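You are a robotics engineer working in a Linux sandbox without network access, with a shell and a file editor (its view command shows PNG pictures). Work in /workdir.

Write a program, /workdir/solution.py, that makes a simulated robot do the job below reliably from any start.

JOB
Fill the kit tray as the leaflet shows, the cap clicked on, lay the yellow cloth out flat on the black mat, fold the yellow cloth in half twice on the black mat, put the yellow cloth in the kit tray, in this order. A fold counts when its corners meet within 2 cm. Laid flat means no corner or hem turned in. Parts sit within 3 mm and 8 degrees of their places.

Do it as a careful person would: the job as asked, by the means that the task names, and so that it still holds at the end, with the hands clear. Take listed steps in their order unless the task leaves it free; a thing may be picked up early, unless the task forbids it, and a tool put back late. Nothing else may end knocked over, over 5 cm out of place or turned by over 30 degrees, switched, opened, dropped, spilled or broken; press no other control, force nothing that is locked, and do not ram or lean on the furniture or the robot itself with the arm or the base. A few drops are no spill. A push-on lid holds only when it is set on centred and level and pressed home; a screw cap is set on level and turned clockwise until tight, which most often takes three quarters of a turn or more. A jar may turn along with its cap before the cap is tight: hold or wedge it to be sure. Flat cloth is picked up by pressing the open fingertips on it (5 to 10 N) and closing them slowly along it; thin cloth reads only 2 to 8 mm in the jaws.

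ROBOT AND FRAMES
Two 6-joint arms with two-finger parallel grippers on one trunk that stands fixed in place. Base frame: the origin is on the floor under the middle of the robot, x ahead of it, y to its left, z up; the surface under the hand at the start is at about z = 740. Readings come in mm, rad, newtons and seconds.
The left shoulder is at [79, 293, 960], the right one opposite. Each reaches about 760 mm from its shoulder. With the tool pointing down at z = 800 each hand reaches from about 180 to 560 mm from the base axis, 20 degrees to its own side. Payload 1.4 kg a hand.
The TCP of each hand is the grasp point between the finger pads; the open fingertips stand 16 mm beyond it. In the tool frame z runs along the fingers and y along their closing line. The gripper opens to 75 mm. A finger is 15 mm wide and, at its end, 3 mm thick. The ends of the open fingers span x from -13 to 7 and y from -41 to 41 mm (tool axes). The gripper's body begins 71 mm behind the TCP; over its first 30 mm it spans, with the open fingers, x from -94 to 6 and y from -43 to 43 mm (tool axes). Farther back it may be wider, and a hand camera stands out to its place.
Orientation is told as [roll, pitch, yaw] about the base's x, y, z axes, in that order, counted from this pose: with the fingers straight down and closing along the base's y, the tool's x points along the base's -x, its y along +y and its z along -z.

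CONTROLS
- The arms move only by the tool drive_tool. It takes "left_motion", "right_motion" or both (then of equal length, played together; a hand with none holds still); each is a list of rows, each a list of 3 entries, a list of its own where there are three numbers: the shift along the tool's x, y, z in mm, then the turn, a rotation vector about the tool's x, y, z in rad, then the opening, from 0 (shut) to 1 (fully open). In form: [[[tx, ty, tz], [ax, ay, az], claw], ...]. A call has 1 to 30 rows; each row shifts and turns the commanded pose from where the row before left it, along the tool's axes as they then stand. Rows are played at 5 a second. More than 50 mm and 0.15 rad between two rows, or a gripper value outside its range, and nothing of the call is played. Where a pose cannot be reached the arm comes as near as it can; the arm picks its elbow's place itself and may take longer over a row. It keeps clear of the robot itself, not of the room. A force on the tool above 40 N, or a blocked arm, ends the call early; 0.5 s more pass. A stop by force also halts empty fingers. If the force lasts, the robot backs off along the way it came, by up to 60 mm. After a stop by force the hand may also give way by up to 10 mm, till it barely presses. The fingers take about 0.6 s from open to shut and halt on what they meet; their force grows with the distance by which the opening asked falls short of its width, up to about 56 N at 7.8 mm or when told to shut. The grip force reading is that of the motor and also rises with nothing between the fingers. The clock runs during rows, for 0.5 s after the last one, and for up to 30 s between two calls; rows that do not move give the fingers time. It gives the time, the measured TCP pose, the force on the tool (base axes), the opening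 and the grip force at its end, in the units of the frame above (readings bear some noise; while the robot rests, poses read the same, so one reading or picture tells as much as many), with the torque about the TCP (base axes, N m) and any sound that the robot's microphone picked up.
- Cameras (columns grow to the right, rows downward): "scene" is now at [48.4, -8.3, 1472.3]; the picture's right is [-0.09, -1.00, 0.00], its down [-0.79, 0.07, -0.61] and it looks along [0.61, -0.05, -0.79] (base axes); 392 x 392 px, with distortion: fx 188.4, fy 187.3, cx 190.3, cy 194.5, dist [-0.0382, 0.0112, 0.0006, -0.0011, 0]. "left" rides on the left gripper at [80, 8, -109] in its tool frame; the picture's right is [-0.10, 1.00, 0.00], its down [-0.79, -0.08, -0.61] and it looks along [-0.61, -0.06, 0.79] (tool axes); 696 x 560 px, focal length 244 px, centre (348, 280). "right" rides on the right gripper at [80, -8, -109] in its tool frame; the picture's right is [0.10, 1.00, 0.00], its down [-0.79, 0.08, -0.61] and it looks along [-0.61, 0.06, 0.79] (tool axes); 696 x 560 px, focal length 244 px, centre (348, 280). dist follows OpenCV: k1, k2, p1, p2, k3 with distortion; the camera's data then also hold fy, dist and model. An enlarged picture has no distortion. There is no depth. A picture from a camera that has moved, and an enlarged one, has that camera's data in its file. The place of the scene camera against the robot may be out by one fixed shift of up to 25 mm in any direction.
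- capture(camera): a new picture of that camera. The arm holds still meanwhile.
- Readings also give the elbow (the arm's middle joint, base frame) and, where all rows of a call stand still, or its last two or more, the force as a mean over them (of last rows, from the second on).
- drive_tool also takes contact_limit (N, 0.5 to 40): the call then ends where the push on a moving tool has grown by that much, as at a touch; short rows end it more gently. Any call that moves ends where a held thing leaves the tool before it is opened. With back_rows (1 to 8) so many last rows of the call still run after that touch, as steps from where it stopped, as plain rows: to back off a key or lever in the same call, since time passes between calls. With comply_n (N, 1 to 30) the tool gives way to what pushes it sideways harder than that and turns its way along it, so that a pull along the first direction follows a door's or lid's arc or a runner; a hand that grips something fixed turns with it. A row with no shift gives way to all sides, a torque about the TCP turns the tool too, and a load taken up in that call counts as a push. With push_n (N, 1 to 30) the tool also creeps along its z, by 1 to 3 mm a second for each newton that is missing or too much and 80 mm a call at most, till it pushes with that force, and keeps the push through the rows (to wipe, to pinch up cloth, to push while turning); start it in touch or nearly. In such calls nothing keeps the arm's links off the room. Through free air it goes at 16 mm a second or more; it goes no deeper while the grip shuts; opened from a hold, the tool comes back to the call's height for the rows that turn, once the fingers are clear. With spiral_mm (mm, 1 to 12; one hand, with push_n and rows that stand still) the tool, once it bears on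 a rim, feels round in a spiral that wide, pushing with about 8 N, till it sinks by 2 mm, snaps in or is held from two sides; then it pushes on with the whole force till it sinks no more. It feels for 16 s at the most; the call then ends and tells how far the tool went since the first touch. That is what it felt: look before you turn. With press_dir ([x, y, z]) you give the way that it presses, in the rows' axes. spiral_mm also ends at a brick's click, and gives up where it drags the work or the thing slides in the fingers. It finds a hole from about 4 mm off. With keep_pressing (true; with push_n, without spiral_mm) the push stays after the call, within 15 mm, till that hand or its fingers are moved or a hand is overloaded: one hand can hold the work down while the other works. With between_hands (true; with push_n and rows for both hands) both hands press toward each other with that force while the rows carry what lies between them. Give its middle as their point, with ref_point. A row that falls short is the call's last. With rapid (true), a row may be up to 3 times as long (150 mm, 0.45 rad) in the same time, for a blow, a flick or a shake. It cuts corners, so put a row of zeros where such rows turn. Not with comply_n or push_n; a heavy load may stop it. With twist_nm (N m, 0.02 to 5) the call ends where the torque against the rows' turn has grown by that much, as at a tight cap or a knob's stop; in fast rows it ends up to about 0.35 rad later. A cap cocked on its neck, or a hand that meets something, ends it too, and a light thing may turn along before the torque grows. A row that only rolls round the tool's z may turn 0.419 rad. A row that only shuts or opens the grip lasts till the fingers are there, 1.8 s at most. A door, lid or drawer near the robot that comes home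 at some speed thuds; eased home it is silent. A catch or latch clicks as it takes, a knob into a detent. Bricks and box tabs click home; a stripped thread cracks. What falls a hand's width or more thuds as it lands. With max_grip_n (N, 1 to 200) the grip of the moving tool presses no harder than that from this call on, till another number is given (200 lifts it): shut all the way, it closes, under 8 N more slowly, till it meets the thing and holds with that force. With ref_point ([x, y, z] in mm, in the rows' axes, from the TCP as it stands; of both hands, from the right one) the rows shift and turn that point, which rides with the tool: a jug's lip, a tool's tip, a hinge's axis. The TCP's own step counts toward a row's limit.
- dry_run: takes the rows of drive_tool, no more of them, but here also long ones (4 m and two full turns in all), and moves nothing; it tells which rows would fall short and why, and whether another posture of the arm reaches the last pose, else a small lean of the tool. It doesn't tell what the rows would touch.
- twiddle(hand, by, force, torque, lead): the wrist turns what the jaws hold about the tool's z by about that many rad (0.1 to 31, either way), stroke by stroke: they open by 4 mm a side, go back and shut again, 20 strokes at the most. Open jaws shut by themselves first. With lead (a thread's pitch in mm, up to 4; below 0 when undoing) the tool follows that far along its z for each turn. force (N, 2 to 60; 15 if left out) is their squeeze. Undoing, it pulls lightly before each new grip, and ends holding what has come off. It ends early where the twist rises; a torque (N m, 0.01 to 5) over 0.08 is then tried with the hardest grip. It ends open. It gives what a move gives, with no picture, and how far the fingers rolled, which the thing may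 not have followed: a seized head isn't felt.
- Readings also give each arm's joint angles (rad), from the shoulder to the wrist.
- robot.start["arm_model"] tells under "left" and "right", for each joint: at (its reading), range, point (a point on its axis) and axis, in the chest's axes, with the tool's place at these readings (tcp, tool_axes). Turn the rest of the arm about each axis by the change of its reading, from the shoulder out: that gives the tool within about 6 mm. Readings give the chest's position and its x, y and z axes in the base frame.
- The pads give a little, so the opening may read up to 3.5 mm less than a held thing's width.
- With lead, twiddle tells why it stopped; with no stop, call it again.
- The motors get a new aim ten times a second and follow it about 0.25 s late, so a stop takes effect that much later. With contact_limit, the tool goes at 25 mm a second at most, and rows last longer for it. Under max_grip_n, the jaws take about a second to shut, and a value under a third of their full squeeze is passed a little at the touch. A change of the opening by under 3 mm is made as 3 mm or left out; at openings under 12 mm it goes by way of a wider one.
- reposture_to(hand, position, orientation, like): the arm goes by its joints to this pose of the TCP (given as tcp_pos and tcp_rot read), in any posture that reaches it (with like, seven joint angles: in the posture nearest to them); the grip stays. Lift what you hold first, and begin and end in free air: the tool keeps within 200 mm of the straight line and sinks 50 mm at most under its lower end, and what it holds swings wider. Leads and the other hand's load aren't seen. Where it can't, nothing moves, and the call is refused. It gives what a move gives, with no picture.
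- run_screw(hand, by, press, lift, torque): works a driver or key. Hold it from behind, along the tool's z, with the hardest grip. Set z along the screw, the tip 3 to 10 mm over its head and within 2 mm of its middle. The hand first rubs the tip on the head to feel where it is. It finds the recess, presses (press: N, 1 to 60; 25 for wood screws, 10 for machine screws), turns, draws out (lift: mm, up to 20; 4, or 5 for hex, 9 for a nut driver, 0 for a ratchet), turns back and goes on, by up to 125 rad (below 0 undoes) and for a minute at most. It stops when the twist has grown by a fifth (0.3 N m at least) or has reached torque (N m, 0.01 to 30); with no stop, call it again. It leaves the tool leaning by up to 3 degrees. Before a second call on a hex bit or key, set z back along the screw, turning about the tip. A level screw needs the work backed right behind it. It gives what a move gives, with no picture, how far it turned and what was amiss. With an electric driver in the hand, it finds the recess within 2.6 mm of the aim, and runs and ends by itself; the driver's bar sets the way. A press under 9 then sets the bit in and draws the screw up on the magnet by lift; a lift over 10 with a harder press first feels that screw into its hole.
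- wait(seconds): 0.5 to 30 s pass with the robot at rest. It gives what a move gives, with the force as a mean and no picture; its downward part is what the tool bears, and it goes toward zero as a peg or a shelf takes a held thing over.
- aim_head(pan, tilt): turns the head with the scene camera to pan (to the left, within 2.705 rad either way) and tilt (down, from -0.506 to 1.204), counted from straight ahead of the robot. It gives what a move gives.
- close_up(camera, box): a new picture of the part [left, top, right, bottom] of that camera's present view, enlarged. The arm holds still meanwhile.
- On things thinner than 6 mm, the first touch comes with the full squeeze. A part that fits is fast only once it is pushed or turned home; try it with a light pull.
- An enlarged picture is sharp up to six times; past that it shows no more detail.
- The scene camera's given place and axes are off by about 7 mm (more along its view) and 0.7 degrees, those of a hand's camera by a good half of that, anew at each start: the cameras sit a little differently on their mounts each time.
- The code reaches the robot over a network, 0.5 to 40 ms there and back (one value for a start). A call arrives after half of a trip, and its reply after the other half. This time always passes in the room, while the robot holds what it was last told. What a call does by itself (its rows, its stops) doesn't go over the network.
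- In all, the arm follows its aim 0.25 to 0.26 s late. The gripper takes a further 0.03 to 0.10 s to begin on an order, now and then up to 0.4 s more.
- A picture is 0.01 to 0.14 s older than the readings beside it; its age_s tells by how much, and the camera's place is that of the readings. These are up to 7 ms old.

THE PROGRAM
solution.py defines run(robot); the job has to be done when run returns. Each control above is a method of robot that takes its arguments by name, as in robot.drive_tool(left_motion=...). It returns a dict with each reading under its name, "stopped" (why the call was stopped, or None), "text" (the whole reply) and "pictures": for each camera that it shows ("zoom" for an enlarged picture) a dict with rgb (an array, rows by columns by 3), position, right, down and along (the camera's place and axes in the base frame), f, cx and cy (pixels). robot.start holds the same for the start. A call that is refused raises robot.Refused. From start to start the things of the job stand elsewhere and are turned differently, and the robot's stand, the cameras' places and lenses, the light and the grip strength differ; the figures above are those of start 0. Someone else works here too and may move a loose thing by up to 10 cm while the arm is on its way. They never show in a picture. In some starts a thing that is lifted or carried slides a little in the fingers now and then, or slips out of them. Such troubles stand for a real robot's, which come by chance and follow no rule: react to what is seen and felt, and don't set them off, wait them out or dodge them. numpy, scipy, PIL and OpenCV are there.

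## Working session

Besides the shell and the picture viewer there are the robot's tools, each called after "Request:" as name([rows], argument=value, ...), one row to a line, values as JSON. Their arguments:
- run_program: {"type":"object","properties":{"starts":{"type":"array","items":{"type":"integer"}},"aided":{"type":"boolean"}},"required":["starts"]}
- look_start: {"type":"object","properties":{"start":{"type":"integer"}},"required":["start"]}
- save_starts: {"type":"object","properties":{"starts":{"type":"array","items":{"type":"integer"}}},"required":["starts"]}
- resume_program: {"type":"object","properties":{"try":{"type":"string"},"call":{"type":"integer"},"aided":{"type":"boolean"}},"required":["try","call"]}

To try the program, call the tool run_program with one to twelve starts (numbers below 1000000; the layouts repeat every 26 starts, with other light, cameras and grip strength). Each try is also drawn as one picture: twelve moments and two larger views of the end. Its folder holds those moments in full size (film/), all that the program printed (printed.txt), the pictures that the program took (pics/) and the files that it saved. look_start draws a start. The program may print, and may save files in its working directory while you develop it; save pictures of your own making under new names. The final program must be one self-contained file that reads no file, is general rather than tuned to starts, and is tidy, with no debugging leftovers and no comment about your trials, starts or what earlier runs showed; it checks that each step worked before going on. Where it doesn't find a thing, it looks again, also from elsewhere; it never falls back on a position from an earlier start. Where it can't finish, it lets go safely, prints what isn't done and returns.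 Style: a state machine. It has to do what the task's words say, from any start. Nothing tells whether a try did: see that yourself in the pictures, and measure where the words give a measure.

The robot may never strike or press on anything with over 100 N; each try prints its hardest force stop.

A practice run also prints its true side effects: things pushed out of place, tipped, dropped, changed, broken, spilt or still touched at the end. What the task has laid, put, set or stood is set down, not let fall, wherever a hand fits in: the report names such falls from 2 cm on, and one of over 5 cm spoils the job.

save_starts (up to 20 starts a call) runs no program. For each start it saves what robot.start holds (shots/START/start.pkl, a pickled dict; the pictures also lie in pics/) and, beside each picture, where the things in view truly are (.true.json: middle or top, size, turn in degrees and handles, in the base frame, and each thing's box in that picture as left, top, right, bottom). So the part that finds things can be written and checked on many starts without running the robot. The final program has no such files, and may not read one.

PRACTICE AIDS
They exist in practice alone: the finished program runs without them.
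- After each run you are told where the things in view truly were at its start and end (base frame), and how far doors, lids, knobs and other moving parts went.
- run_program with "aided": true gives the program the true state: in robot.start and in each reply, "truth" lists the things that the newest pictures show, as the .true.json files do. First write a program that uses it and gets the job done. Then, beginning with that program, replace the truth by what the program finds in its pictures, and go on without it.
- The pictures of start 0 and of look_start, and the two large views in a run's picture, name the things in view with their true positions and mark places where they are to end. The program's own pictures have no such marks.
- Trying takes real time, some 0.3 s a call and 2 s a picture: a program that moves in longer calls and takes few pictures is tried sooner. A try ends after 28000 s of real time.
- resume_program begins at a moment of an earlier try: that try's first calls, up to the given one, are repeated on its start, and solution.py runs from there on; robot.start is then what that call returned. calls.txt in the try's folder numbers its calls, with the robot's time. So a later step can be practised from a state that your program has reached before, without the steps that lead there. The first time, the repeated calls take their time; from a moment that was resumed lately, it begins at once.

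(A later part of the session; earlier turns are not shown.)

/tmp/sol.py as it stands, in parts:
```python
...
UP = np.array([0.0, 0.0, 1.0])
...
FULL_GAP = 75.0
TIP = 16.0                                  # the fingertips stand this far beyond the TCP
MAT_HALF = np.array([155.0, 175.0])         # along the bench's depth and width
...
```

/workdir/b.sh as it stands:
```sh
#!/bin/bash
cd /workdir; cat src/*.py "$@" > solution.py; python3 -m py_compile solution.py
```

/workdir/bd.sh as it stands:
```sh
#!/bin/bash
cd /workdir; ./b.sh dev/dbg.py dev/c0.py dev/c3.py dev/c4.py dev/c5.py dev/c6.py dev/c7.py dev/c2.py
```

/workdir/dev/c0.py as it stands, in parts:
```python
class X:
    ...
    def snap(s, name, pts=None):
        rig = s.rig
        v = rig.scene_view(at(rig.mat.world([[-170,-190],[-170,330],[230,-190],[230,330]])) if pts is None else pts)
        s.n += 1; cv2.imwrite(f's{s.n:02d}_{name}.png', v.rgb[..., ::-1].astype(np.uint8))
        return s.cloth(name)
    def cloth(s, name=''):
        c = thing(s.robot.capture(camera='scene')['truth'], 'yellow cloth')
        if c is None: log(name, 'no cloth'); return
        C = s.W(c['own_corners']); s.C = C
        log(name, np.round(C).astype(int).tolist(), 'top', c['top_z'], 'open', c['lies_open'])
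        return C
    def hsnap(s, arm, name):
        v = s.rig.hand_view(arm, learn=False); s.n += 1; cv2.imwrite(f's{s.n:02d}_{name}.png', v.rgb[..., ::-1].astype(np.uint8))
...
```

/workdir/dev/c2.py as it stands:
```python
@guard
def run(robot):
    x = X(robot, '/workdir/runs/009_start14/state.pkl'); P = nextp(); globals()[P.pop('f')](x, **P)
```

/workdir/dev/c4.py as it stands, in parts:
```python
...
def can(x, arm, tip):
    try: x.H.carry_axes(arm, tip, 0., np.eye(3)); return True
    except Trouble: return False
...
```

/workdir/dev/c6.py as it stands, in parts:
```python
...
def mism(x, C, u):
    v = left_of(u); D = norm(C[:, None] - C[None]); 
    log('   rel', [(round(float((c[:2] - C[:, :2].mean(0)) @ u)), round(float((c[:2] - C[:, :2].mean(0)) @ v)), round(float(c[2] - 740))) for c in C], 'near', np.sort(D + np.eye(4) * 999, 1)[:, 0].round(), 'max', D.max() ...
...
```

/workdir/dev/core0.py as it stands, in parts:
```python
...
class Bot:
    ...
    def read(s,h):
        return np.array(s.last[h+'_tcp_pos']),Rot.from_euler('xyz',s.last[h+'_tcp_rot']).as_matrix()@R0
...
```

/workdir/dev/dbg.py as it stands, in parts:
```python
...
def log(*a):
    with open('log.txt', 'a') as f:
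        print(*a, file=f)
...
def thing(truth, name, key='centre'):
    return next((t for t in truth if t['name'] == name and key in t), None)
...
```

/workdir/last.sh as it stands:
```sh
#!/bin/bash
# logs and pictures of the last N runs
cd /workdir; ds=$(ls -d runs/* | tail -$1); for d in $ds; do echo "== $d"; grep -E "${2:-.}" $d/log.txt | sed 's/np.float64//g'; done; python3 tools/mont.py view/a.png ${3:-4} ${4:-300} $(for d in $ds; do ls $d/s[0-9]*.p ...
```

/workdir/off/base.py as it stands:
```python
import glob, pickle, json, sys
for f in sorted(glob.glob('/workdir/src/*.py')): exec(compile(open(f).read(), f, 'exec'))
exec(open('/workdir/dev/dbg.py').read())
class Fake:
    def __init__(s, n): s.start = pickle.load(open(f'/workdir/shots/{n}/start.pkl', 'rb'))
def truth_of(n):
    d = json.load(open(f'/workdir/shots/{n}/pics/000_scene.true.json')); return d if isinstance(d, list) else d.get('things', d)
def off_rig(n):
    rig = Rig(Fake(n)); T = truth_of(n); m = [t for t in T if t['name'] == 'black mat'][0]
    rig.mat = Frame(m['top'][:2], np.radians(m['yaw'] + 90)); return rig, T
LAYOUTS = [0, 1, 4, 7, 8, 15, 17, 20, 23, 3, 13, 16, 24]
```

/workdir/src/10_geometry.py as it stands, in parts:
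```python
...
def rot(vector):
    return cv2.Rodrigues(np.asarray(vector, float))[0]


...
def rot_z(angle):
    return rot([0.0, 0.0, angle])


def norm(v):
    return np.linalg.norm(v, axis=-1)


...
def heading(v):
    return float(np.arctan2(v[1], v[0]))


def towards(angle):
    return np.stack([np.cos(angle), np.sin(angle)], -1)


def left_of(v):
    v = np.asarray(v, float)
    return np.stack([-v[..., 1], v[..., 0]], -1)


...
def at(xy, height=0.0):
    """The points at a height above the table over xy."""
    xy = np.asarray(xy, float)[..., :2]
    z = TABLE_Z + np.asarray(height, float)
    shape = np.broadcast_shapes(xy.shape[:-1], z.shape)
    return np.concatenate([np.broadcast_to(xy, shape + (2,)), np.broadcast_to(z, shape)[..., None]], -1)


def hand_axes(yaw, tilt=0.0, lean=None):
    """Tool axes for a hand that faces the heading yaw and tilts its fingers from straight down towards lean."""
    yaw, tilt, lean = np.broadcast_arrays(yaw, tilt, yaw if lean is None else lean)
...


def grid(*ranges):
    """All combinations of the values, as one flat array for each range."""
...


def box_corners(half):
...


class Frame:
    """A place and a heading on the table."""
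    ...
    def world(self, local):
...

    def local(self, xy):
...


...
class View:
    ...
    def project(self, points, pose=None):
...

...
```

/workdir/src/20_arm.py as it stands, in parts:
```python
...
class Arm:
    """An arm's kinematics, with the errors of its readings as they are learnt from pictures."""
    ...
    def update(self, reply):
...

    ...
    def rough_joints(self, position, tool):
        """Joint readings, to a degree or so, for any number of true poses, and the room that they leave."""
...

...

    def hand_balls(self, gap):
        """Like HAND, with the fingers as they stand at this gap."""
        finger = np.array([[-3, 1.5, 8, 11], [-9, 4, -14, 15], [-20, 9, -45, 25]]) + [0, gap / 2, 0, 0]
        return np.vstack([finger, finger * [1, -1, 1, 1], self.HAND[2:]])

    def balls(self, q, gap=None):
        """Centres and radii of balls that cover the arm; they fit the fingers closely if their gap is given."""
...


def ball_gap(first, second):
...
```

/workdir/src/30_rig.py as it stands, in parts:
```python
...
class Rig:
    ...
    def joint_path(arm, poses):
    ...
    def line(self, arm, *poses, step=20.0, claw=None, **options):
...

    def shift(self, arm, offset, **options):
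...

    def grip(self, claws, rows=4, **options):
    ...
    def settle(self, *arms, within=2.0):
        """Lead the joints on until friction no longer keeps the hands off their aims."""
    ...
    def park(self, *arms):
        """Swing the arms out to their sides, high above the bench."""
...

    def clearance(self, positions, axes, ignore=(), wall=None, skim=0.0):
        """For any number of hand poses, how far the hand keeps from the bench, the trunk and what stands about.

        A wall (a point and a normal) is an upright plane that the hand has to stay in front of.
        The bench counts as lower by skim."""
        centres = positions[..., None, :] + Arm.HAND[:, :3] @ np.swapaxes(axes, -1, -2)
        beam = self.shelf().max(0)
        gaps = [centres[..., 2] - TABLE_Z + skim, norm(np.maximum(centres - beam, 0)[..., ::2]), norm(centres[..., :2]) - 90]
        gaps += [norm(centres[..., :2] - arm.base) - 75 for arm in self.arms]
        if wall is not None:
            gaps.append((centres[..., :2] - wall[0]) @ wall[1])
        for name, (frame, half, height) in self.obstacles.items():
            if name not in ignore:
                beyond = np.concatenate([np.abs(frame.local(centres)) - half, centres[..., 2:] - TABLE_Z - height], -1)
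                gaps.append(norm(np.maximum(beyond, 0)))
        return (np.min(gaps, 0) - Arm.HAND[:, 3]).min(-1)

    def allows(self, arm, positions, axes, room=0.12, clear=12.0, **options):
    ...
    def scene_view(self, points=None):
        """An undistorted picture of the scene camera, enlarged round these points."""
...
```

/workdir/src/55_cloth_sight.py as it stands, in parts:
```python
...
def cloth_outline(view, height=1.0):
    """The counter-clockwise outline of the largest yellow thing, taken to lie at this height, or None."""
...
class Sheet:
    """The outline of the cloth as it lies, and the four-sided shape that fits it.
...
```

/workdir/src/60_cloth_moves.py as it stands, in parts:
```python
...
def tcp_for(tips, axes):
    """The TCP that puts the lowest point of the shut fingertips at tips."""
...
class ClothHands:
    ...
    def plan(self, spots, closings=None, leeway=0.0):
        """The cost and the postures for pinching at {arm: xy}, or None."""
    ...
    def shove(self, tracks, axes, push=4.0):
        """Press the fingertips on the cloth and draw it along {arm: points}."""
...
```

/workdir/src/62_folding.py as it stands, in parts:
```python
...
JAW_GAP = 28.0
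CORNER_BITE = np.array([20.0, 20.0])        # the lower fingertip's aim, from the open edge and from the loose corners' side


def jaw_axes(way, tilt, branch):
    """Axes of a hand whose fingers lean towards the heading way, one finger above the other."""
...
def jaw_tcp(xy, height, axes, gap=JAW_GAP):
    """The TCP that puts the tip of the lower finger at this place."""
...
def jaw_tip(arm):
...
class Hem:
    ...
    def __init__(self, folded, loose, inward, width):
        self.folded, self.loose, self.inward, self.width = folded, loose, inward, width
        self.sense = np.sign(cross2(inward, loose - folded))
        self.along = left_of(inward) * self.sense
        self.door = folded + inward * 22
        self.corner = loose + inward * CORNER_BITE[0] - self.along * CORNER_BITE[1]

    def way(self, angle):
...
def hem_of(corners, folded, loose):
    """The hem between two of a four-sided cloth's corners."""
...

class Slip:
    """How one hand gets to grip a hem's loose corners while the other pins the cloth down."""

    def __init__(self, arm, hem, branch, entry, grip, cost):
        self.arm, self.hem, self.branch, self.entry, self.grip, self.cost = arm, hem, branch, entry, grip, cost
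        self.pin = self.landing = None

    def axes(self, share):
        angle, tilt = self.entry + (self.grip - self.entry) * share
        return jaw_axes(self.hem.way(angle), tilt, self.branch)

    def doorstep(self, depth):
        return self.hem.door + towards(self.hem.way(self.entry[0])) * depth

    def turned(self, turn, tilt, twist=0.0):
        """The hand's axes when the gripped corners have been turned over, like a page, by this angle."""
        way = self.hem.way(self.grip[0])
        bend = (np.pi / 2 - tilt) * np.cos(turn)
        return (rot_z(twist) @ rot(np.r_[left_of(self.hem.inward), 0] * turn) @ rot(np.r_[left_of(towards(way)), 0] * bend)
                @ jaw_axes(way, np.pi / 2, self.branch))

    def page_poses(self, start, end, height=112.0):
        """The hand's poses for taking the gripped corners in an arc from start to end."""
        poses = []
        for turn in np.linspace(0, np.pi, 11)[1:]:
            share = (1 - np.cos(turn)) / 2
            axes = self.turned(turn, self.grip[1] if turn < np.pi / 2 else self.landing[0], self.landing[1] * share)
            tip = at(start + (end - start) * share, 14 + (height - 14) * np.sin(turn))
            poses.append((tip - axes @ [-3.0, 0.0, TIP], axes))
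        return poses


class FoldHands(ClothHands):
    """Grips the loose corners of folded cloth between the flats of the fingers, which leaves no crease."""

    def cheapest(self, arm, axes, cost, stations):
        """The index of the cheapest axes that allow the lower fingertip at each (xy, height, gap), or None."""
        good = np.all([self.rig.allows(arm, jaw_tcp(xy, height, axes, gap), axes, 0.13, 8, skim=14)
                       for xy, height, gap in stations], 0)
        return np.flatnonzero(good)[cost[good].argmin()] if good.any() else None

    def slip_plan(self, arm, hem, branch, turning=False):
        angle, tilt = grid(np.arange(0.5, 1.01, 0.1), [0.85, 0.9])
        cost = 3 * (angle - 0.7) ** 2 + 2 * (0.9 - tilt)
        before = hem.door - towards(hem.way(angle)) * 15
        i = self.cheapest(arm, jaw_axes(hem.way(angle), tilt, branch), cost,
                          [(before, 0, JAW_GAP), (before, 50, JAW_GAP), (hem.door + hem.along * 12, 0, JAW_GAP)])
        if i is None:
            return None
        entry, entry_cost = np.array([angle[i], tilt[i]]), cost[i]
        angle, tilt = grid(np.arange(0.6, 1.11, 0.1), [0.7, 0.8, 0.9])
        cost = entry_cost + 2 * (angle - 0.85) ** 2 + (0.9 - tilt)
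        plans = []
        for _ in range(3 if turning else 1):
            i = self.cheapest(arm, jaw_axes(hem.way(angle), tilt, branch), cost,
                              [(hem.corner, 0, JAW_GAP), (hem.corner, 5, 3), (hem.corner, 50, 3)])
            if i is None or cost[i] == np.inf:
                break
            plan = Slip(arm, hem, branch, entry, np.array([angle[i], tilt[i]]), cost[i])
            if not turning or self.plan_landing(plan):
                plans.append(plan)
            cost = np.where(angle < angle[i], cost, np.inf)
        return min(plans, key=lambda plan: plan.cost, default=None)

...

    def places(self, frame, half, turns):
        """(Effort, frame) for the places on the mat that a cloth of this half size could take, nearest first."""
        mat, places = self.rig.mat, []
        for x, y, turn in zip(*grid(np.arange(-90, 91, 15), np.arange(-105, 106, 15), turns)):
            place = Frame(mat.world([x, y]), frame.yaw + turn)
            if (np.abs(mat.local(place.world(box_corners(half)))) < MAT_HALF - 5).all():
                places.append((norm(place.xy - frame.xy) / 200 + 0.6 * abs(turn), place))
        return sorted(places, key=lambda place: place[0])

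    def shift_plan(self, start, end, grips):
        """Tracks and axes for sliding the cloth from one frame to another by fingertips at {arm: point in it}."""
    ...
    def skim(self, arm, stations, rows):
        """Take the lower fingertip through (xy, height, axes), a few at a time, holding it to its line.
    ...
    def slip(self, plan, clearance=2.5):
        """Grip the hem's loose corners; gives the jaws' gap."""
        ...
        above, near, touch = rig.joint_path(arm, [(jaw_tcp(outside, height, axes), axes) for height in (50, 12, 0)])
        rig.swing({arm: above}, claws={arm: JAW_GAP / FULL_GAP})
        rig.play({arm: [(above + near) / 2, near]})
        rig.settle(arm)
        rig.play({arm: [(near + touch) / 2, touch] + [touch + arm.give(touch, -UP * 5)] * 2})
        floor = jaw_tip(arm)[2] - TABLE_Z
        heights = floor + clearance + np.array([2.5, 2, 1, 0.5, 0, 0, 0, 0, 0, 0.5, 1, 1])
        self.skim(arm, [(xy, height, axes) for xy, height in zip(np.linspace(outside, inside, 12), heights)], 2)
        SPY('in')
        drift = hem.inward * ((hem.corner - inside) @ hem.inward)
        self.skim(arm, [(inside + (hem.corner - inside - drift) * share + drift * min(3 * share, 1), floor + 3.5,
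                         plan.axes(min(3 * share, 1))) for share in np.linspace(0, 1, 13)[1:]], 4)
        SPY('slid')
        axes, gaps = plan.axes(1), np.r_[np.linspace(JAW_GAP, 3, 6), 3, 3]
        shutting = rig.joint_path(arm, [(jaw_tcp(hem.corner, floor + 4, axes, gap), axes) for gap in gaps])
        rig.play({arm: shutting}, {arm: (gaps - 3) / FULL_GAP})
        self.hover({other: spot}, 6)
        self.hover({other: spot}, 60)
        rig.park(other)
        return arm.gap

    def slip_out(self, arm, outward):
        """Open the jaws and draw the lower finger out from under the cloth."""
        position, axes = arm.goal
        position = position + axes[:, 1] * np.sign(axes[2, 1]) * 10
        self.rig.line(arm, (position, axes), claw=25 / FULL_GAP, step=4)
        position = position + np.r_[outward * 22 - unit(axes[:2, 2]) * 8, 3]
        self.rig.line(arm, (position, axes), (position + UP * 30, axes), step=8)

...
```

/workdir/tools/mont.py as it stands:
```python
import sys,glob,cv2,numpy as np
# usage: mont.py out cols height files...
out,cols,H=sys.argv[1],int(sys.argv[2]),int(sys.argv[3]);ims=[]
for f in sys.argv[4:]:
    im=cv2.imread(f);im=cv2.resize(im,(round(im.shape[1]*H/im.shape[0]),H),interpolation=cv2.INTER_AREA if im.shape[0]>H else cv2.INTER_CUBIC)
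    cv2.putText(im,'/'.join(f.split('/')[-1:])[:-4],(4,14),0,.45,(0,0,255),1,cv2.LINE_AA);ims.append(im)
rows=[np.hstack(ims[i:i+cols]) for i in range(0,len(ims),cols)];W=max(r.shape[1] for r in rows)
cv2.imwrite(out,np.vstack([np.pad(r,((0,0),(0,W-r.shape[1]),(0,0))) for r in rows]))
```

```bash
cd /workdir; python3 - <<'E'
p='src/20_arm.py'; s=open(p).read()
s=s.replace('''    def hand_balls(self, gap):
        """Like HAND, with the fingers as they stand at this gap."""
        finger = np.array([[-3, 1.5, 8, 11], [-9, 4, -14, 15], [-20, 9, -45, 25]]) + [0, gap / 2, 0, 0]
        return np.vstack([finger, finger * [1, -1, 1, 1], self.HAND[2:]])
''','''    @classmethod
    def hand_balls(cls, gap):
        """Like HAND, with the fingers as they stand at this gap."""
        finger = np.array([[-3, 1.5, 8, 11], [-9, 4, -14, 15], [-20, 9, -45, 25]]) + [0, gap / 2, 0, 0]
        return np.vstack([finger, finger * [1, -1, 1, 1], cls.HAND[2:]])
''')
open(p,'w').write(s)
p='src/30_rig.py'; s=open(p).read()
s=s.replace('''    def clearance(self, positions, axes, ignore=(), wall=None, skim=0.0):''','''    def clearance(self, positions, axes, ignore=(), wall=None, skim=0.0, gap=None):''')
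s=s.replace('''        The bench counts as lower by skim."""
        centres = positions[..., None, :] + Arm.HAND[:, :3] @ np.swapaxes(axes, -1, -2)''','''        The bench counts as lower by skim. The fingertips count only if their gap is given."""
        hand = Arm.HAND if gap is None else Arm.hand_balls(gap)
        centres = positions[..., None, :] + hand[:, :3] @ np.swapaxes(axes, -1, -2)''')
s=s.replace("return (np.min(gaps, 0) - Arm.HAND[:, 3]).min(-1)","return (np.min(gaps, 0) - hand[:, 3]).min(-1)")
open(p,'w').write(s)
E
ls start0/pics shots/14/pics; python3 - <<'E'
import json
for n in (14,25,19,3):
    d=json.load(open(f'/workdir/shots/{n}/pics/000_scene.true.json'))
    d=d if isinstance(d,list) else d.get('things',d)
    for t in d:
        if t['name'] in('kit tray','black mat') or n==14: print(n,t)
E
ls runs/009_start14/pics | head -50 | tr '\n' ' '; python3 -c "
import pickle; d=pickle.load(open('/workdir/runs/009_start14/state.pkl','rb')); print(d.keys())"; ls runs/009_start14 runs/028_start0
```

```text
shots/14/pics:
000_left.json
000_left.png
000_left.true.json
000_right.json
000_right.png
000_right.true.json
000_scene.json
000_scene.png
000_scene.true.json

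start0/pics:
000_left.json
000_left.png
000_right.json
000_right.png
000_scene.json
000_scene.png
14 {'name': 'screen spray', 'centre': [640.0, -219.0, 784.0], 'size': [32.0, 32.0, 87.0], 'yaw': -47.0, 'tilt': 0, 'foot_top_z': [740.0, 827.0], 'box': [241, 136, 252, 154]}
14 {'name': 'dust brush', 'centre': [585.0, -173.0, 776.0], 'size': [23.0, 23.0, 72.0], 'yaw': 101.0, 'tilt': 0, 'foot_top_z': [740.0, 812.0], 'box': [232, 148, 241, 162]}
14 {'name': 'swab tube', 'centre': [591.0, -88.0, 773.0], 'size': [27.0, 27.0, 66.0], 'yaw': 122.0, 'tilt': 0, 'foot_top_z': [740.0, 806.0], 'box': [212, 145, 220, 160]}
14 {'name': 'spray cap', 'centre': [489.0, -113.0, 753.0], 'size': [25.0, 25.0, 26.0], 'yaw': 57.0, 'tilt': 0, 'foot_top_z': [740.0, 765.0], 'box': [218, 172, 225, 181]}
14 {'name': 'yellow cloth', 'centre': [362.0, 198.0, 759.0], 'corners': [[278.0, 156.0, 741.0], [425.0, 96.0, 750.0], [449.0, 172.0, 757.0], [322.0, 302.0, 756.0]], 'top_z': 803.0, 'own_corners': [[320.0, 298.0, 741.0], [368.0, 220.0, 741.0], [449.0, 172.0, 757.0], [278.0, 156.0, 741.0]], 'lies_open': 0.3, 'box': [107, 181, 169, 224]}
14 {'name': 'black mat', 'top': [422.0, -135.0, 740.0], 'size': [350.0, 310.0], 'yaw': -90.0}
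14 {'name': 'kit tray', 'top': [545.0, 154.0, 744.0], 'size': [178.0, 180.0], 'yaw': -90.0}
14 {'name': 'kit tray', 'centre': [545.0, 185.0, 755.0], 'size': [250.0, 190.0, 30.0], 'yaw': -90.0, 'tilt': 0, 'foot_top_z': [740.0, 770.0], 'box': [113, 141, 181, 183]}
14 {'name': 'thumb nut', 'centre': [555.0, -355.0, 745.0], 'size': [16.0, 16.0, 11.0], 'yaw': -90.0, 'tilt': 0, 'foot_top_z': [740.0, 751.0]}
14 {'name': 'thumb nut', 'centre': [607.0, -355.0, 745.0], 'size': [16.0, 16.0, 11.0], 'yaw': -90.0, 'tilt': 0, 'foot_top_z': [740.0, 751.0]}
14 {'name': 'face plate', 'centre': [635.0, -470.0, 755.0], 'size': [131.0, 175.0, 7.0], 'yaw': -90.0, 'tilt': 0, 'foot_top_z': [752.0, 759.0], 'box': [285, 137, 323, 171]}
14 {'name': 'panel rest', 'centre': [635.0, -470.0, 746.0], 'size': [124.0, 130.0, 12.0], 'yaw': -90.0, 'tilt': 0, 'foot_top_z': [740.0, 752.0], 'box': [286, 144, 318, 167]}
25 {'name': 'black mat', 'top': [344.0, -111.0, 740.0], 'size': [350.0, 310.0], 'yaw': -135.0}
25 {'name': 'kit tray', 'top': [620.0, -12.0, 744.0], 'size': [178.0, 180.0], 'yaw': 46.0}
25 {'name': 'kit tray', 'centre': [599.0, -35.0, 755.0], 'size': [250.0, 190.0, 30.0], 'yaw': 46.0, 'tilt': 0, 'foot_top_z': [740.0, 770.0], 'box': [150, 116, 212, 169]}
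19 {'name': 'black mat', 'top': [344.0, -111.0, 740.0], 'size': [350.0, 310.0], 'yaw': -135.0}
19 {'name': 'kit tray', 'top': [609.0, 10.0, 744.0], 'size': [178.0, 180.0], 'yaw': 59.0}
3 {'name': 'black mat', 'top': [344.0, -182.0, 740.0], 'size': [350.0, 310.0], 'yaw': -135.0}
3 {'name': 'kit tray', 'top': [636.0, -64.0, 744.0], 'size': [178.0, 180.0], 'yaw': -135.0}
3 {'name': 'kit tray', 'centre': [658.0, -43.0, 755.0], 'size': [250.0, 190.0, 30.0], 'yaw': -135.0, 'tilt': 0, 'foot_top_z': [740.0, 770.0], 'box': [129, 131, 191, 177]}
000_left.json 000_left.png 000_right.json 000_right.png 000_scene.json 000_scene.png 003_scene.json 003_scene.png 004_zoom.json 004_zoom.png 006_scene.json 006_scene.png 007_zoom.json 007_zoom.png 009_zoom.json 009_zoom.png 012_left.json 012_left.png 014_left.json 014_left.png 017_left.json 017_left.png 019_left.json 019_left.png 021_left.json 021_left.png 024_left.json 024_left.png 026_left.json 026_left.png 030_zoom.json 030_zoom.png 033_right.json 033_right.png 035_right.json 035_right.png 038_right.json 038_right.png 040_right.json 040_right.png 042_right.json 042_right.png 045_right.json 045_right.png 047_right.json 047_right.png 050_zoom.json 050_zoom.png dict_keys(['arms', 'mat', 'scene', 'scene_error', 'views'])
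runs/009_start14:
calls.txt
film
film.png
log.txt
pics
printed.txt
solution.py
state.pkl

runs/028_start0:
calls.txt
d01.pkl
d02.pkl
film
film.png
log.txt
pics
printed.txt
s01_start.png
s02_op0.png
solution.py
spy.txt
state.pkl
```

```bash
cd /workdir; python3 - <<'E'
p='src/62_folding.py'; s=open(p).read()
s=s.replace('''CORNER_BITE = np.array([20.0, 20.0])        # the lower fingertip's aim, from the open edge and from the loose corners' side
''','''HEM_BITE = 20.0                             # how far the lower fingertip goes in under an open edge
''')
s=s.replace('''        self.corner = loose + inward * CORNER_BITE[0] - self.along * CORNER_BITE[1]
''','''
    def spot(self, back):
        """Where to grip, this far back from the loose corners."""
        return self.loose + self.inward * HEM_BITE - self.along * back
''').replace("* 22\n\n\n    def spot","* 22\n\n    def spot")
a=s.index('class Slip:'); b=s.index('    def places(')
s=s[:a]+'''class Slip:
    """How one hand gets to grip a hem near its loose corners while the other pins the cloth down."""

    def __init__(self, arm, hem, spot, branch, entry, grip, cost):
        self.arm, self.hem, self.spot, self.branch = arm, hem, spot, branch
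        self.entry, self.grip, self.cost = entry, grip, cost
        self.pin = self.poses = self.exit = None

    def axes(self, share):
        angle, tilt = self.entry + (self.grip - self.entry) * share
        return jaw_axes(self.hem.way(angle), tilt, self.branch)

    def doorstep(self, depth):
        return self.hem.door + towards(self.hem.way(self.entry[0])) * depth

    def turned(self, turn, tilt, twist):
        """The hand's axes when the gripped corners have been turned over, like a page, by this angle."""
        way = self.hem.way(self.grip[0])
        bend = (np.pi / 2 - tilt) * np.cos(turn)
        return (rot_z(twist) @ rot(np.r_[left_of(self.hem.inward), 0] * turn) @ rot(np.r_[left_of(towards(way)), 0] * bend)
                @ jaw_axes(way, np.pi / 2, self.branch))


class FoldHands(ClothHands):
    """Grips the loose corners of folded cloth between the flats of the fingers, which leaves no crease."""

    def cheapest(self, arm, axes, cost, stations, **options):
        """The index of the cheapest axes that allow the lower fingertip at each (xy, height, gap), or None."""
        good = np.all([self.rig.allows(arm, jaw_tcp(xy, height, axes, gap), axes, 0.13, 8, skim=14, **options)
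                       for xy, height, gap in stations], 0) & (cost < np.inf)
        return np.flatnonzero(good)[cost[good].argmin()] if good.any() else None

    def slip_plans(self, arm, hem, back, branch):
        """Ways for a hand to grip a hem this far back from its loose corners."""
        angle, tilt = grid(np.arange(0.5, 1.01, 0.1), [0.85, 0.9])
        cost = 3 * (angle - 0.7) ** 2 + 2 * (0.9 - tilt)
        before, spot = hem.door - towards(hem.way(angle)) * 15, hem.spot(back)
        i = self.cheapest(arm, jaw_axes(hem.way(angle), tilt, branch), cost,
                          [(before, 0, JAW_GAP), (before, 50, JAW_GAP), (hem.door + hem.along * 12, 0, JAW_GAP)])
        if i is None:
            return
        entry, entry_cost = np.array([angle[i], tilt[i]]), cost[i]
        angle, tilt = grid(np.arange(0.6, 1.11, 0.1), [0.7, 0.8, 0.9])
        cost = entry_cost + 2 * (angle - 0.8) ** 2 + (0.9 - tilt)
        while (i := self.cheapest(arm, jaw_axes(hem.way(angle), tilt, branch), cost,
                                  [(spot, 0, JAW_GAP), (spot, 5, 3), (spot, 50, 3)])) is not None:
            yield Slip(arm, hem, spot, branch, entry, np.array([angle[i], tilt[i]]), cost[i])
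            cost = np.where(angle < angle[i], cost, np.inf)

    def plan_page(self, plan):
        """Add the poses that turn the gripped end over, like a page, on to the other end; True if there are any."""
        hem, start = plan.hem, plan.spot
        end = start + hem.inward * (hem.width - 2 * HEM_BITE - self.SHORT) + hem.along * self.ALONG
        tilt, twist = grid(np.arange(0.4, 0.91, 0.1), np.arange(-3, 4) * 0.1)
        cost = 0.6 * np.abs(0.8 - tilt) + 8 * twist ** 2
        way = hem.way(-plan.grip[0]) + twist
        out = end + hem.inward * 22 - towards(way) * 8
        i = self.cheapest(plan.arm, jaw_axes(way, tilt, -plan.branch), cost,
                          [(end + hem.inward * 10, 10, 3), (end, 45, 3), (out, 10, 25), (out, 40, 25)])
        if i is None:
            return False
        plan.poses, plan.exit, plan.cost = [], np.r_[out[i] - end, 3], plan.cost + cost[i]
        for turn in np.linspace(0, np.pi, 11)[1:]:
            share = (1 - np.cos(turn)) / 2
            axes = plan.turned(turn, plan.grip[1] if turn < np.pi / 2 else tilt[i], twist[i] * share)
            tip = at(start + (end - start) * share, 14 + self.ARC * np.sin(turn))
            plan.poses.append((tip - axes @ [-3.0, 0.0, TIP], axes))
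        return self.rig.allows(plan.arm, *map(np.array, zip(*plan.poses)), 0.1, 8, skim=14).all()

    SHORT, ALONG, ARC = 6.0, 6.0, 95.0

    def plan_delivery(self, plan, pad, bed):
        """Add the poses that lay the gripped pad in the bed, its far corner first; True if there are any."""
        quarter, skew, twist, tilt = grid(np.arange(4), np.arange(-3, 4) * 0.1, np.arange(-2, 3) * 0.15, np.arange(0.3, 0.91, 0.15))
        cost = 3 * skew ** 2 + 3 * twist ** 2 + 0.5 * np.abs(tilt - 0.65)
        turn = bed.yaw + quarter * np.pi / 2 + skew - pad.yaw
        ahead = towards(heading(pad.xy - plan.spot) + turn)
        end = bed.xy - ahead * (norm(pad.xy - plan.spot) - 6)
        way = plan.hem.way(plan.grip[0]) + turn + twist
        axes = jaw_axes(way, tilt, plan.branch)
        path = [(end + ahead * forward, height, 3) for forward, height in ((90, 185), (90, 140), (45, 55), (0, 16))]
        i = self.cheapest(plan.arm, axes, cost, path + [(end, 16, 20), (end - towards(way) * 20, 45, 20)], ignore=("bed",))
        if i is None:
            return False
        plan.poses = [(jaw_tcp(xy[i], height, axes[i], 3), axes[i]) for xy, height, _ in path]
        plan.exit, plan.cost = np.r_[-towards(way[i]) * 26, 20], plan.cost + cost[i]
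        return True

    def plan_pin(self, plan):
        """Find where and how the other hand can press the cloth down, close to the fold's end; True if it can."""
        rig, hem, arm, other = self.rig, plan.hem, plan.arm, self.rig.other(plan.arm)
        stations = [(plan.doorstep(-20), 50, 0), (plan.doorstep(14), 0, 0)]
        stations += [(hem.door + (plan.spot - hem.door) * share, 0, 1) for share in (0.4, 0.7, 1)]
        passing = [arm.balls(arm.rough_joints(jaw_tcp(xy, height, plan.axes(share)), plan.axes(share))[0], JAW_GAP)
                   for xy, height, share in stations]
        passing = np.vstack([centres for centres, _ in passing]), np.hstack([radii for _, radii in passing])
        hand = other.hand_balls(0)
        for depth in (65, 75, 85, 100):
            xy = hem.folded + hem.inward * depth + hem.along * 16
            out = heading(xy - other.base)
            swing, tilt, lean = grid(np.arange(-4, 5) * 0.4, np.arange(0, 0.91, 0.15), np.arange(-3, 4) * 0.4)
            axes = hand_axes(out + swing, tilt, out + lean)
            good = np.all([rig.allows(other, tcp_for(at(xy, h), axes), axes, skim=8) for h in (0, 62)], 0)
            joints = other.rough_joints(tcp_for(at(xy), axes), axes)[0]
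            centres = tcp_for(at(xy), axes)[:, None] + hand[:, :3] @ np.swapaxes(axes, -1, -2)
            good &= (norm(centres[:, :, None] - passing[0]) - hand[:, 3:] - passing[1]).min((1, 2)) > 10
            for i in sorted(np.flatnonzero(good), key=(tilt + 0.1 * swing ** 2).__getitem__)[:25]:
                if ball_gap(other.balls(joints[i], 0), passing) > 10:
                    plan.pin, plan.cost = (xy, axes[i]), plan.cost + (depth - 65) / 60
                    return True
        return False

    def best_slip(self, corners, hems, bed=None):
        """The cheapest way to grip by one of the hems (pairs of corner numbers) and fold, or lay in the bed; or None."""
        plans = []
        pad = Frame(corners.mean(0), heading(corners[0] - corners[1] + corners[3] - corners[2]))
        for ends, arm in itertools.product(hems, self.rig.arms):
            hem = hem_of(corners, *ends)
            if bed is None:
                plans += [plan for plan in self.slip_plans(arm, hem, 36, hem.sense) if self.plan_page(plan)]
            else:
                found = [next(self.slip_plans(arm, hem, 22, branch), None) for branch in (1, -1)]
                plans += [plan for plan in found if plan and self.plan_delivery(plan, pad, bed)]
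        return next((plan for plan in sorted(plans, key=lambda plan: plan.cost)[:4] if self.plan_pin(plan)), None)

'''+s[b:]
s=s.replace("hem.corner","plan.spot").replace("        SPY('in')\n","").replace("        SPY('slid')\n","")
a=s.index('    def slip_out(')
s=s[:a]+'''    def slip_out(self, plan):
        """Open the jaws and draw the lower finger out from under the cloth."""
        position, axes = plan.arm.goal
        position = position + axes[:, 1] * np.sign(axes[2, 1]) * 8
        self.rig.line(plan.arm, (position, axes), claw=20 / FULL_GAP, step=4)
        self.rig.line(plan.arm, (position + plan.exit, axes), (position + plan.exit + UP * 30, axes), step=8)
'''
open(p,'w').write(s)
E
cat > src/40_tray.py <<'E'


# ---------------------------------------------------------------- the tray

class Tray(Frame):
    """The kit tray; its y runs from the bed towards the foam strip, and the spray's hole lies towards its x."""

    HALF = np.array([95.0, 125.0])
    RIM = 30.0

    @property
    def bed(self):
        return Frame(self.world([0, -31]), self.yaw)

    def obstacles(self, filled):
        boxes = {"bed": ([0, -31], [90, 89], self.RIM), "foam": ([0, 92], [95, 33], self.RIM),
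                 "near rim": ([-92, 0], [3, 125], 14), "far rim": ([92, 0], [3, 125], 14), "end rim": ([0, -122], [95, 3], 14)}
        if filled:
            boxes["parts"] = ([0, 92], [78, 17], 110)
        return {name: (Frame(self.world(middle), self.yaw), np.array(half, float), height)
                for name, (middle, half, height) in boxes.items()}
E
cat > off/feas3.py <<'E'
exec(open('/workdir/off/base.py').read())
for n in map(int, sys.argv[1:]):
    rig, T = off_rig(n); H = FoldHands(rig); t = [t for t in T if t['name'] == 'kit tray' and 'top' in t][0]
    f = Frame(t['top'][:2], np.radians(t['yaw'] + 90)); tray = Tray(f.world([0, 31]), f.yaw); rig.obstacles.update(tray.obstacles(True)); t0 = time.time()
    out = []
    for deg in range(0, 360, 20):
        best = []
        for x in (-85, -40, 0, 40, 85):
            for y in (-100, -50, 0, 50, 100):
                F = Frame(rig.mat.world([x, y]), np.radians(deg)); C = F.world(box_corners([63, 63]))
                if (np.abs(rig.mat.local(C)) > MAT_HALF + 15).any(): continue
                p = H.best_slip(C, ((1, 0), (3, 0)), tray.bed)
                if p: best.append((round(p.cost, 2), p.arm.name[0], x, y))
        if best: out.append(f"{deg}:{len(best)}" + ''.join(sorted({b[1] for b in best})) + f"({min(best)[0]:.1f}@{min(best)[2]},{min(best)[3]})")
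    print(n, rig.mat.xy, round(rig.mat.yaw, 2), ' '.join(out), round(time.time() - t0), flush=True)
E
(python3 off/feas3.py 0 1 4 7 8 15 17 & python3 off/feas3.py 20 23 3 13 16 24 19 25; wait)
```

```text
20 [472. -85.] 0.0 0:20l(0.1@0,-100) 20:15l(0.1@40,-100) 40:10l(0.1@40,-50) 60:9l(0.1@0,100) 80:3l(0.5@-40,100) 100:2l(0.6@-85,0) 120:6l(0.2@-40,0) 140:11l(0.2@-40,-100) 160:23l(0.1@-85,-100) 180:24l(0.1@-40,0) 200:15l(0.3@0,50) 220:6l(0.7@40,0) 240:1l(0.7@0,50) 320:1l(0.3@-40,-100) 340:23l(0.1@-85,-100) 31
0 [ 422. -135.] 0.0 0:19lr(0.1@40,-100) 20:10l(0.1@85,-100) 40:3lr(0.2@40,0) 60:4lr(0.1@40,100) 80:10r(0.1@0,50) 100:16lr(0.1@-40,-50) 120:14lr(0.1@-40,-100) 140:15lr(0.1@-40,-50) 160:24lr(0.1@-85,50) 180:22lr(0.1@0,50) 200:13lr(0.1@0,0) 220:5r(0.1@40,-100) 240:5r(0.1@40,-100) 260:15r(0.1@40,-100) 280:20r(0.1@0,-100) 300:15r(0.1@-40,-100) 320:15r(0.1@-40,-100) 340:24lr(0.1@-85,-50) 42
1 [372.  65.] 0.0 0:9l(0.0@85,-100) 20:9l(0.3@85,-100) 60:4l(0.2@40,0) 80:9l(0.2@40,50) 100:12l(0.2@-85,-100) 120:9l(0.2@-40,-100) 140:6l(0.2@0,-100) 160:11l(0.1@0,-100) 180:14l(0.0@85,-100) 200:6l(0.2@85,-100) 260:3l(0.4@-85,0) 280:9l(0.3@-40,0) 300:9l(0.3@-40,-100) 320:11l(0.3@-40,-100) 340:11l(0.1@40,-100) 26
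23 [ 472. -185.] 0.0 0:15l(0.4@0,-100) 20:14l(0.3@85,-50) 40:6l(0.4@40,50) 60:3l(0.6@0,100) 80:5r(0.1@-85,100) 100:7r(0.1@-85,0) 120:9lr(0.1@-40,0) 140:15lr(0.1@-40,50) 160:23l(0.1@-85,-50) 180:21l(0.1@-40,100) 200:13lr(0.1@-40,50) 220:9lr(0.1@0,-50) 240:15r(0.1@0,-100) 260:20r(0.1@-40,-100) 280:25r(0.1@-85,-100) 300:15r(0.1@-40,-100) 320:12r(0.1@-40,-50) 340:21lr(0.1@-85,50) 63
3 [ 344. -182.] -0.79 0:5r(0.2@-40,0) 20:1r(0.4@-85,-50) 80:3r(0.1@-40,100) 100:13lr(0.1@-40,100) 120:18lr(0.1@-40,100) 140:17r(0.1@-85,100) 160:21lr(0.1@-85,0) 180:9lr(0.1@-40,-100) 200:7r(0.1@0,100) 220:3r(0.1@85,100) 240:3r(0.1@85,100) 260:3r(0.1@40,100) 280:6r(0.1@-40,100) 300:15r(0.1@-85,100) 320:22r(0.1@-85,50) 340:18r(0.1@-85,50) 29
13 [ 344. -111.] -0.79 0:11lr(0.1@0,100) 20:8lr(0.1@40,100) 40:1l(0.2@85,100) 60:3lr(0.3@40,100) 80:7lr(0.1@-40,100) 100:14lr(0.1@40,0) 120:19lr(0.1@0,-50) 140:17lr(0.1@-40,50) 160:22lr(0.1@40,0) 180:12lr(0.1@-40,100) 200:8lr(0.2@85,50) 220:3r(0.2@85,100) 240:3r(0.1@85,100) 260:3r(0.1@40,100) 280:12lr(0.1@-40,100) 300:24lr(0.1@-85,50) 320:22lr(0.1@-85,100) 340:23lr(0.1@-40,100) 26
16 [ 309. -146.] -0.79 0:10lr(0.1@40,100) 20:5lr(0.2@85,100) 80:5lr(0.3@0,100) 100:11lr(0.1@40,50) 120:15lr(0.1@0,100) 140:12r(0.1@85,-50) 160:19lr(0.1@-85,50) 180:11lr(0.1@0,-100) 200:7r(0.1@85,50) 220:1r(0.3@85,100) 240:1r(0.4@85,100) 260:1r(0.2@40,100) 280:9lr(0.1@40,100) 300:22lr(0.1@-40,100) 320:19r(0.1@-85,100) 340:20lr(0.1@-40,50) 24
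24 [ 380. -146.] -0.79 0:3r(0.3@-40,-100) 20:1r(0.6@-85,-100) 60:1r(0.5@-40,100) 80:5r(0.1@-40,50) 100:14lr(0.1@-40,50) 120:22lr(0.1@-85,100) 140:21lr(0.1@-85,50) 160:24lr(0.1@-85,-50) 180:11lr(0.1@-40,50) 200:10lr(0.3@-40,100) 220:6r(0.2@85,50) 240:6r(0.1@40,100) 260:6r(0.1@0,100) 280:9r(0.1@-40,50) 300:19r(0.1@-85,50) 320:24r(0.1@-85,0) 340:18r(0.1@-85,0) 33
19 [ 344. -111.] -0.79 0:3l(0.2@0,100) 20:4l(0.2@40,100) 60:2l(0.6@40,100) 80:1l(1.1@0,100) 100:5lr(0.1@-40,100) 120:9lr(0.3@-85,100) 140:7l(0.4@-85,100) 160:5l(0.4@40,50) 180:2l(0.5@40,0) 280:3l(0.4@0,-100) 300:10l(0.2@-85,50) 320:9l(0.2@-85,100) 340:11l(0.2@-40,100) 20
25 [ 344. -111.] -0.79 0:3l(0.3@0,100) 20:4l(0.3@40,100) 60:1l(0.7@85,100) 100:1r(0.1@-40,100) 120:1r(0.4@-85,100) 280:3l(0.6@0,-100) 300:12l(0.3@-85,50) 320:9l(0.3@-85,100) 340:6l(0.3@-40,100) 15Traceback (most recent call last):
  File "/workdir/off/feas3.py", line 3, in <module>
    rig, T = off_rig(n); H = FoldHands(rig); t = [t for t in T if t['name'] == 'kit tray' and 'top' in t][0]
                                                 ~~~~~~~~~~~~~~~~~~~~~~~~~~~~~~~~~~~~~~~~~~~~~~~~~~~~~~~~^^^
IndexError: list index out of range
```

```bash
cd /workdir; cat > dev/c7.py <<'E'
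def register(x, filled=False):
    rig = x.rig; M = rig.mat; t = thing(x.T, 'kit tray', 'top')
    x.tray = Tray(Frame(x.W(t['top'])[:2], np.radians(t['yaw'] + 90)).world([0, 31]), np.radians(t['yaw'] + 90)) if t else Tray(M.world([123, 320]), M.yaw)
    rig.obstacles.update(x.tray.obstacles(filled))
def sheet(x, yaw, name, h=3, pts=None):
    rig = x.rig; v = rig.scene_view(at(rig.mat.world(box_corners(MAT_HALF + 10))) if pts is None else pts); S = Sheet(cloth_outline(v, h), yaw); C = x.cloth(name)
    x.n += 1; im = v.rgb[..., ::-1].astype(np.uint8).copy()
    for c in C: cv2.circle(im, tuple(int(k) for k in v.project(c)), 4, (255, 0, 0), 1)
    cv2.imwrite(f's{x.n:02d}_{name}.png', im); log('  S', S.corners.round().tolist(), S.sides.round(), 'call', x.robot.n); mism(x, C, towards(yaw)); return S
def show(plan): log('plan', plan.arm.name, plan.branch, plan.hem.folded.round(), plan.hem.loose.round(), plan.entry, plan.grip, round(plan.cost, 2), 'pin', ((plan.pin[0] - plan.hem.folded) @ plan.hem.inward).round())
def fold2(x, hems=((1, 0), (2, 3)), **kw):
    rig = x.rig; H = x.H = FoldHands(rig); H.__dict__.update(kw); register(x); S = sheet(x, 0, 'strip')
    plan = H.best_slip(S.corners, hems); show(plan); a = plan.arm; hem = plan.hem
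    log('gap', H.slip(plan, 2.2)); rig.line(a, *plan.poses); rig.settle(a); mism(x, x.cloth('over'), hem.inward); H.slip_out(plan); rig.park(a); sheet(x, S.frame.yaw, 'pad', 5)
def deliver(x, hems=((1, 0), (3, 0))):
    rig = x.rig; H = x.H = FoldHands(rig); register(x, True); S = sheet(x, 0, 'pad', 5)
    plan = H.best_slip(S.corners, hems, x.tray.bed); show(plan); a = plan.arm
    log('gap', H.slip(plan, 2.2)); C = x.cloth('gripped'); log('  from tip', (C - jaw_tip(a)).round().tolist()); x.hsnap(a, 'gripped')
    p, R = a.goal; rig.line(a, (p + UP * 50, R)); rig.swing({a: rig.joint_path(a, plan.poses[:1])[0]}); x.hsnap(a, 'hang'); x.snap('hang')
    rig.line(a, *plan.poses[1:], step=12); rig.settle(a); x.hsnap(a, 'laid'); mism(x, x.cloth('laid'), towards(0)); H.slip_out(plan); rig.shift(a, UP * 70); rig.park(a)
    S = sheet(x, 0, 'in', 9, at(x.tray.world(box_corners([120, 150])))); log('bed', x.tray.bed.local(S.corners).round().tolist())
E
cat > dev/queue.txt <<'E'
f='deliver', hems=((1,0),)
f='deliver', hems=((3,0),)
E
./bd.sh; tail -1 runs/105_start14/calls.txt
```

```text
430 710.6 s capture
```

Request:
resume_program(try="runs/105_start14", call=430, aided=true)

```text
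start 14: the program ran to its end; ended at 711 s after 3 calls; force stops 0; side effects: none; picture: runs/107_start14/film.png
truly, at the start (base frame, mm): screen spray middle [640.0, -219.0, 784.0], turned -47.0 degrees; dust brush middle [585.0, -173.0, 776.0], turned 101.0 degrees; swab tube middle [591.0, -88.0, 773.0], turned 122.0 degrees; spray cap middle [489.0, -113.0, 753.0], turned 57.0 degrees; yellow cloth middle [362.0, 198.0, 759.0], its own corners [[320.0, 298.0, 741.0], [368.0, 220.0, 741.0], [449.0, 172.0, 757.0], [278.0, 156.0, 741.0]], 30% lying open; black mat top [422.0, -135.0, 740.0], turned -90.0 degrees; kit tray top [545.0, 154.0, 744.0], turned -90.0 degrees; kit tray middle [545.0, 185.0, 755.0], turned -90.0 degrees; thumb nut middle [555.0, -355.0, 745.0], turned -90.0 degrees; thumb nut middle [607.0, -355.0, 745.0], turned -90.0 degrees; face plate middle [635.0, -470.0, 755.0], turned -90.0 degrees; panel rest middle [635.0, -470.0, 746.0], turned -90.0 degrees
truly, at the end (base frame, mm): screen spray middle [370.0, -478.0, 784.0], turned -85.0 degrees; dust brush middle [298.0, -479.0, 776.0], turned 49.0 degrees; swab tube middle [359.0, -549.0, 773.0], turned 61.0 degrees; spray cap middle [300.0, -551.0, 753.0], turned -3.0 degrees; yellow cloth middle [419.0, -68.0, 746.0], its own corners [[467.0, 4.0, 747.0], [469.0, -4.0, 748.0], [478.0, -14.0, 741.0], [476.0, -10.0, 748.0]], 26% lying open; black mat top [422.0, -135.0, 740.0], turned -90.0 degrees; kit tray top [553.0, 162.0, 744.0], turned -89.0 degrees
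```

Request:
resume_program(try="runs/105_start14", call=430, aided=true)

```text
start 14: the program ran to its end; ended at 711 s after 3 calls; force stops 0; side effects: none; picture: runs/108_start14/film.png
truly, at the start (base frame, mm): screen spray middle [640.0, -219.0, 784.0], turned -47.0 degrees; dust brush middle [585.0, -173.0, 776.0], turned 101.0 degrees; swab tube middle [591.0, -88.0, 773.0], turned 122.0 degrees; spray cap middle [489.0, -113.0, 753.0], turned 57.0 degrees; yellow cloth middle [362.0, 198.0, 759.0], its own corners [[320.0, 298.0, 741.0], [368.0, 220.0, 741.0], [449.0, 172.0, 757.0], [278.0, 156.0, 741.0]], 30% lying open; black mat top [422.0, -135.0, 740.0], turned -90.0 degrees; kit tray top [545.0, 154.0, 744.0], turned -90.0 degrees; kit tray middle [545.0, 185.0, 755.0], turned -90.0 degrees; thumb nut middle [555.0, -355.0, 745.0], turned -90.0 degrees; thumb nut middle [607.0, -355.0, 745.0], turned -90.0 degrees; face plate middle [635.0, -470.0, 755.0], turned -90.0 degrees; panel rest middle [635.0, -470.0, 746.0], turned -90.0 degrees
truly, at the end (base frame, mm): screen spray middle [370.0, -478.0, 784.0], turned -85.0 degrees; dust brush middle [298.0, -479.0, 776.0], turned 49.0 degrees; swab tube middle [359.0, -549.0, 773.0], turned 61.0 degrees; spray cap middle [300.0, -551.0, 753.0], turned -3.0 degrees; yellow cloth middle [419.0, -68.0, 746.0], its own corners [[467.0, 4.0, 747.0], [469.0, -4.0, 748.0], [478.0, -14.0, 741.0], [476.0, -10.0, 748.0]], 26% lying open; black mat top [422.0, -135.0, 740.0], turned -90.0 degrees; kit tray top [553.0, 162.0, 744.0], turned -89.0 degrees
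```

```bash
cd /workdir; ./last.sh 2 "gap|from tip|rel|CRASH|plan|bed|Error" 6 270
```

```text
== runs/107_start14
   rel [(-6, 10, 7), (-4, 2, 8), (6, -8, 1), (4, -4, 8)] near [8. 8. 8. 8.] max 22.0
CRASH ate.pkl'); P = nextp(); globals()[P.pop('f')](x, **P)
    plan = H.best_slip(S.corners, hems, x.tray.bed); show(plan); a = plan.arm
    def show(plan): log('plan', plan.arm.name, plan.branch, plan.hem.folded.round(), plan.hem.loose.round(), plan.entry, plan.grip, round(plan.cost, 2), 'pin', ((plan.pin[0] - plan.hem.folded) @ plan.hem.inward).round())
AttributeError: 'NoneType' object has no attribute 'arm'
== runs/108_start14
   rel [(-6, 10, 7), (-4, 2, 8), (6, -8, 1), (4, -4, 8)] near [8. 8. 8. 8.] max 22.0
CRASH ate.pkl'); P = nextp(); globals()[P.pop('f')](x, **P)
    plan = H.best_slip(S.corners, hems, x.tray.bed); show(plan); a = plan.arm
    def show(plan): log('plan', plan.arm.name, plan.branch, plan.hem.folded.round(), plan.hem.loose.round(), plan.entry, plan.grip, round(plan.cost, 2), 'pin', ((plan.pin[0] - plan.hem.folded) @ plan.hem.inward).round())
AttributeError: 'NoneType' object has no attribute 'arm'
```

View /workdir/view/a.png

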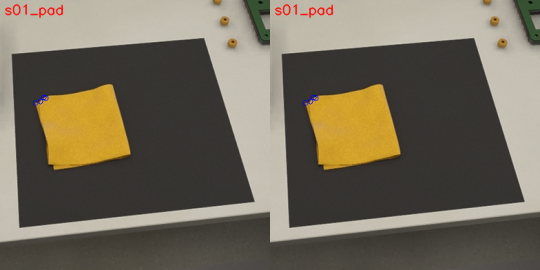

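```bash
cd /workdir; python3 - <<'E'
p='dev/c7.py'; s=open(p).read()
s=s.replace("    plan = H.best_slip(S.corners, hems, x.tray.bed); show(plan)","""    plan = H.best_slip(S.corners, hems, x.tray.bed)
    if plan is None:
        best = (9, None); t = time.time()
        for effort, place in H.places(S.frame, S.half, np.arange(-10, 11) * .16):
            if effort > best[0]: break
            p = H.best_slip(place.world(box_corners(S.half)), hems, x.tray.bed)
            for a in rig.arms if p and effort + 2 * p.cost < best[0] else ():
                sh = H.shift_plan(S.frame, place, {a: [0, 0]})
                if sh: best = (effort + 2 * p.cost, place, sh, p.cost)
        log('place', best[0], best[1].xy, best[1].yaw, best[3], time.time() - t); H.shove(*best[2]); rig.park(*rig.arms); S = sheet(x, best[1].yaw, 'shoved', 5); log('place got', S.frame.xy, S.frame.yaw)
        plan = H.best_slip(S.corners, hems, x.tray.bed)
    show(plan)""")
open(p,'w').write(s)
E
cat > dev/queue.txt <<'E'
f='deliver', hems=((1,0),)
f='deliver', hems=((3,0),)
E
./bd.sh
```

```text
(no output)
```

Request:
resume_program(try="runs/105_start14", call=430, aided=true)

```text
start 14: the program ran to its end; ended at 819 s after 56 calls; force stops 0; side effects: none; picture: runs/109_start14/film.png
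truly, at the start (base frame, mm): screen spray middle [640.0, -219.0, 784.0], turned -47.0 degrees; dust brush middle [585.0, -173.0, 776.0], turned 101.0 degrees; swab tube middle [591.0, -88.0, 773.0], turned 122.0 degrees; spray cap middle [489.0, -113.0, 753.0], turned 57.0 degrees; yellow cloth middle [362.0, 198.0, 759.0], its own corners [[320.0, 298.0, 741.0], [368.0, 220.0, 741.0], [449.0, 172.0, 757.0], [278.0, 156.0, 741.0]], 30% lying open; black mat top [422.0, -135.0, 740.0], turned -90.0 degrees; kit tray top [545.0, 154.0, 744.0], turned -90.0 degrees; kit tray middle [545.0, 185.0, 755.0], turned -90.0 degrees; thumb nut middle [555.0, -355.0, 745.0], turned -90.0 degrees; thumb nut middle [607.0, -355.0, 745.0], turned -90.0 degrees; face plate middle [635.0, -470.0, 755.0], turned -90.0 degrees; panel rest middle [635.0, -470.0, 746.0], turned -90.0 degrees
truly, at the end (base frame, mm): screen spray middle [370.0, -478.0, 784.0], turned -85.0 degrees; dust brush middle [298.0, -479.0, 776.0], turned 49.0 degrees; swab tube middle [359.0, -549.0, 773.0], turned 61.0 degrees; spray cap middle [300.0, -551.0, 753.0], turned -3.0 degrees; yellow cloth middle [558.0, 151.0, 756.0], its own corners [[497.0, 208.0, 746.0], [497.0, 202.0, 749.0], [476.0, 150.0, 749.0], [516.0, 213.0, 751.0]], 25% lying open; black mat top [422.0, -135.0, 740.0], turned -90.0 degrees; kit tray top [553.0, 162.0, 744.0], turned -89.0 degrees
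```

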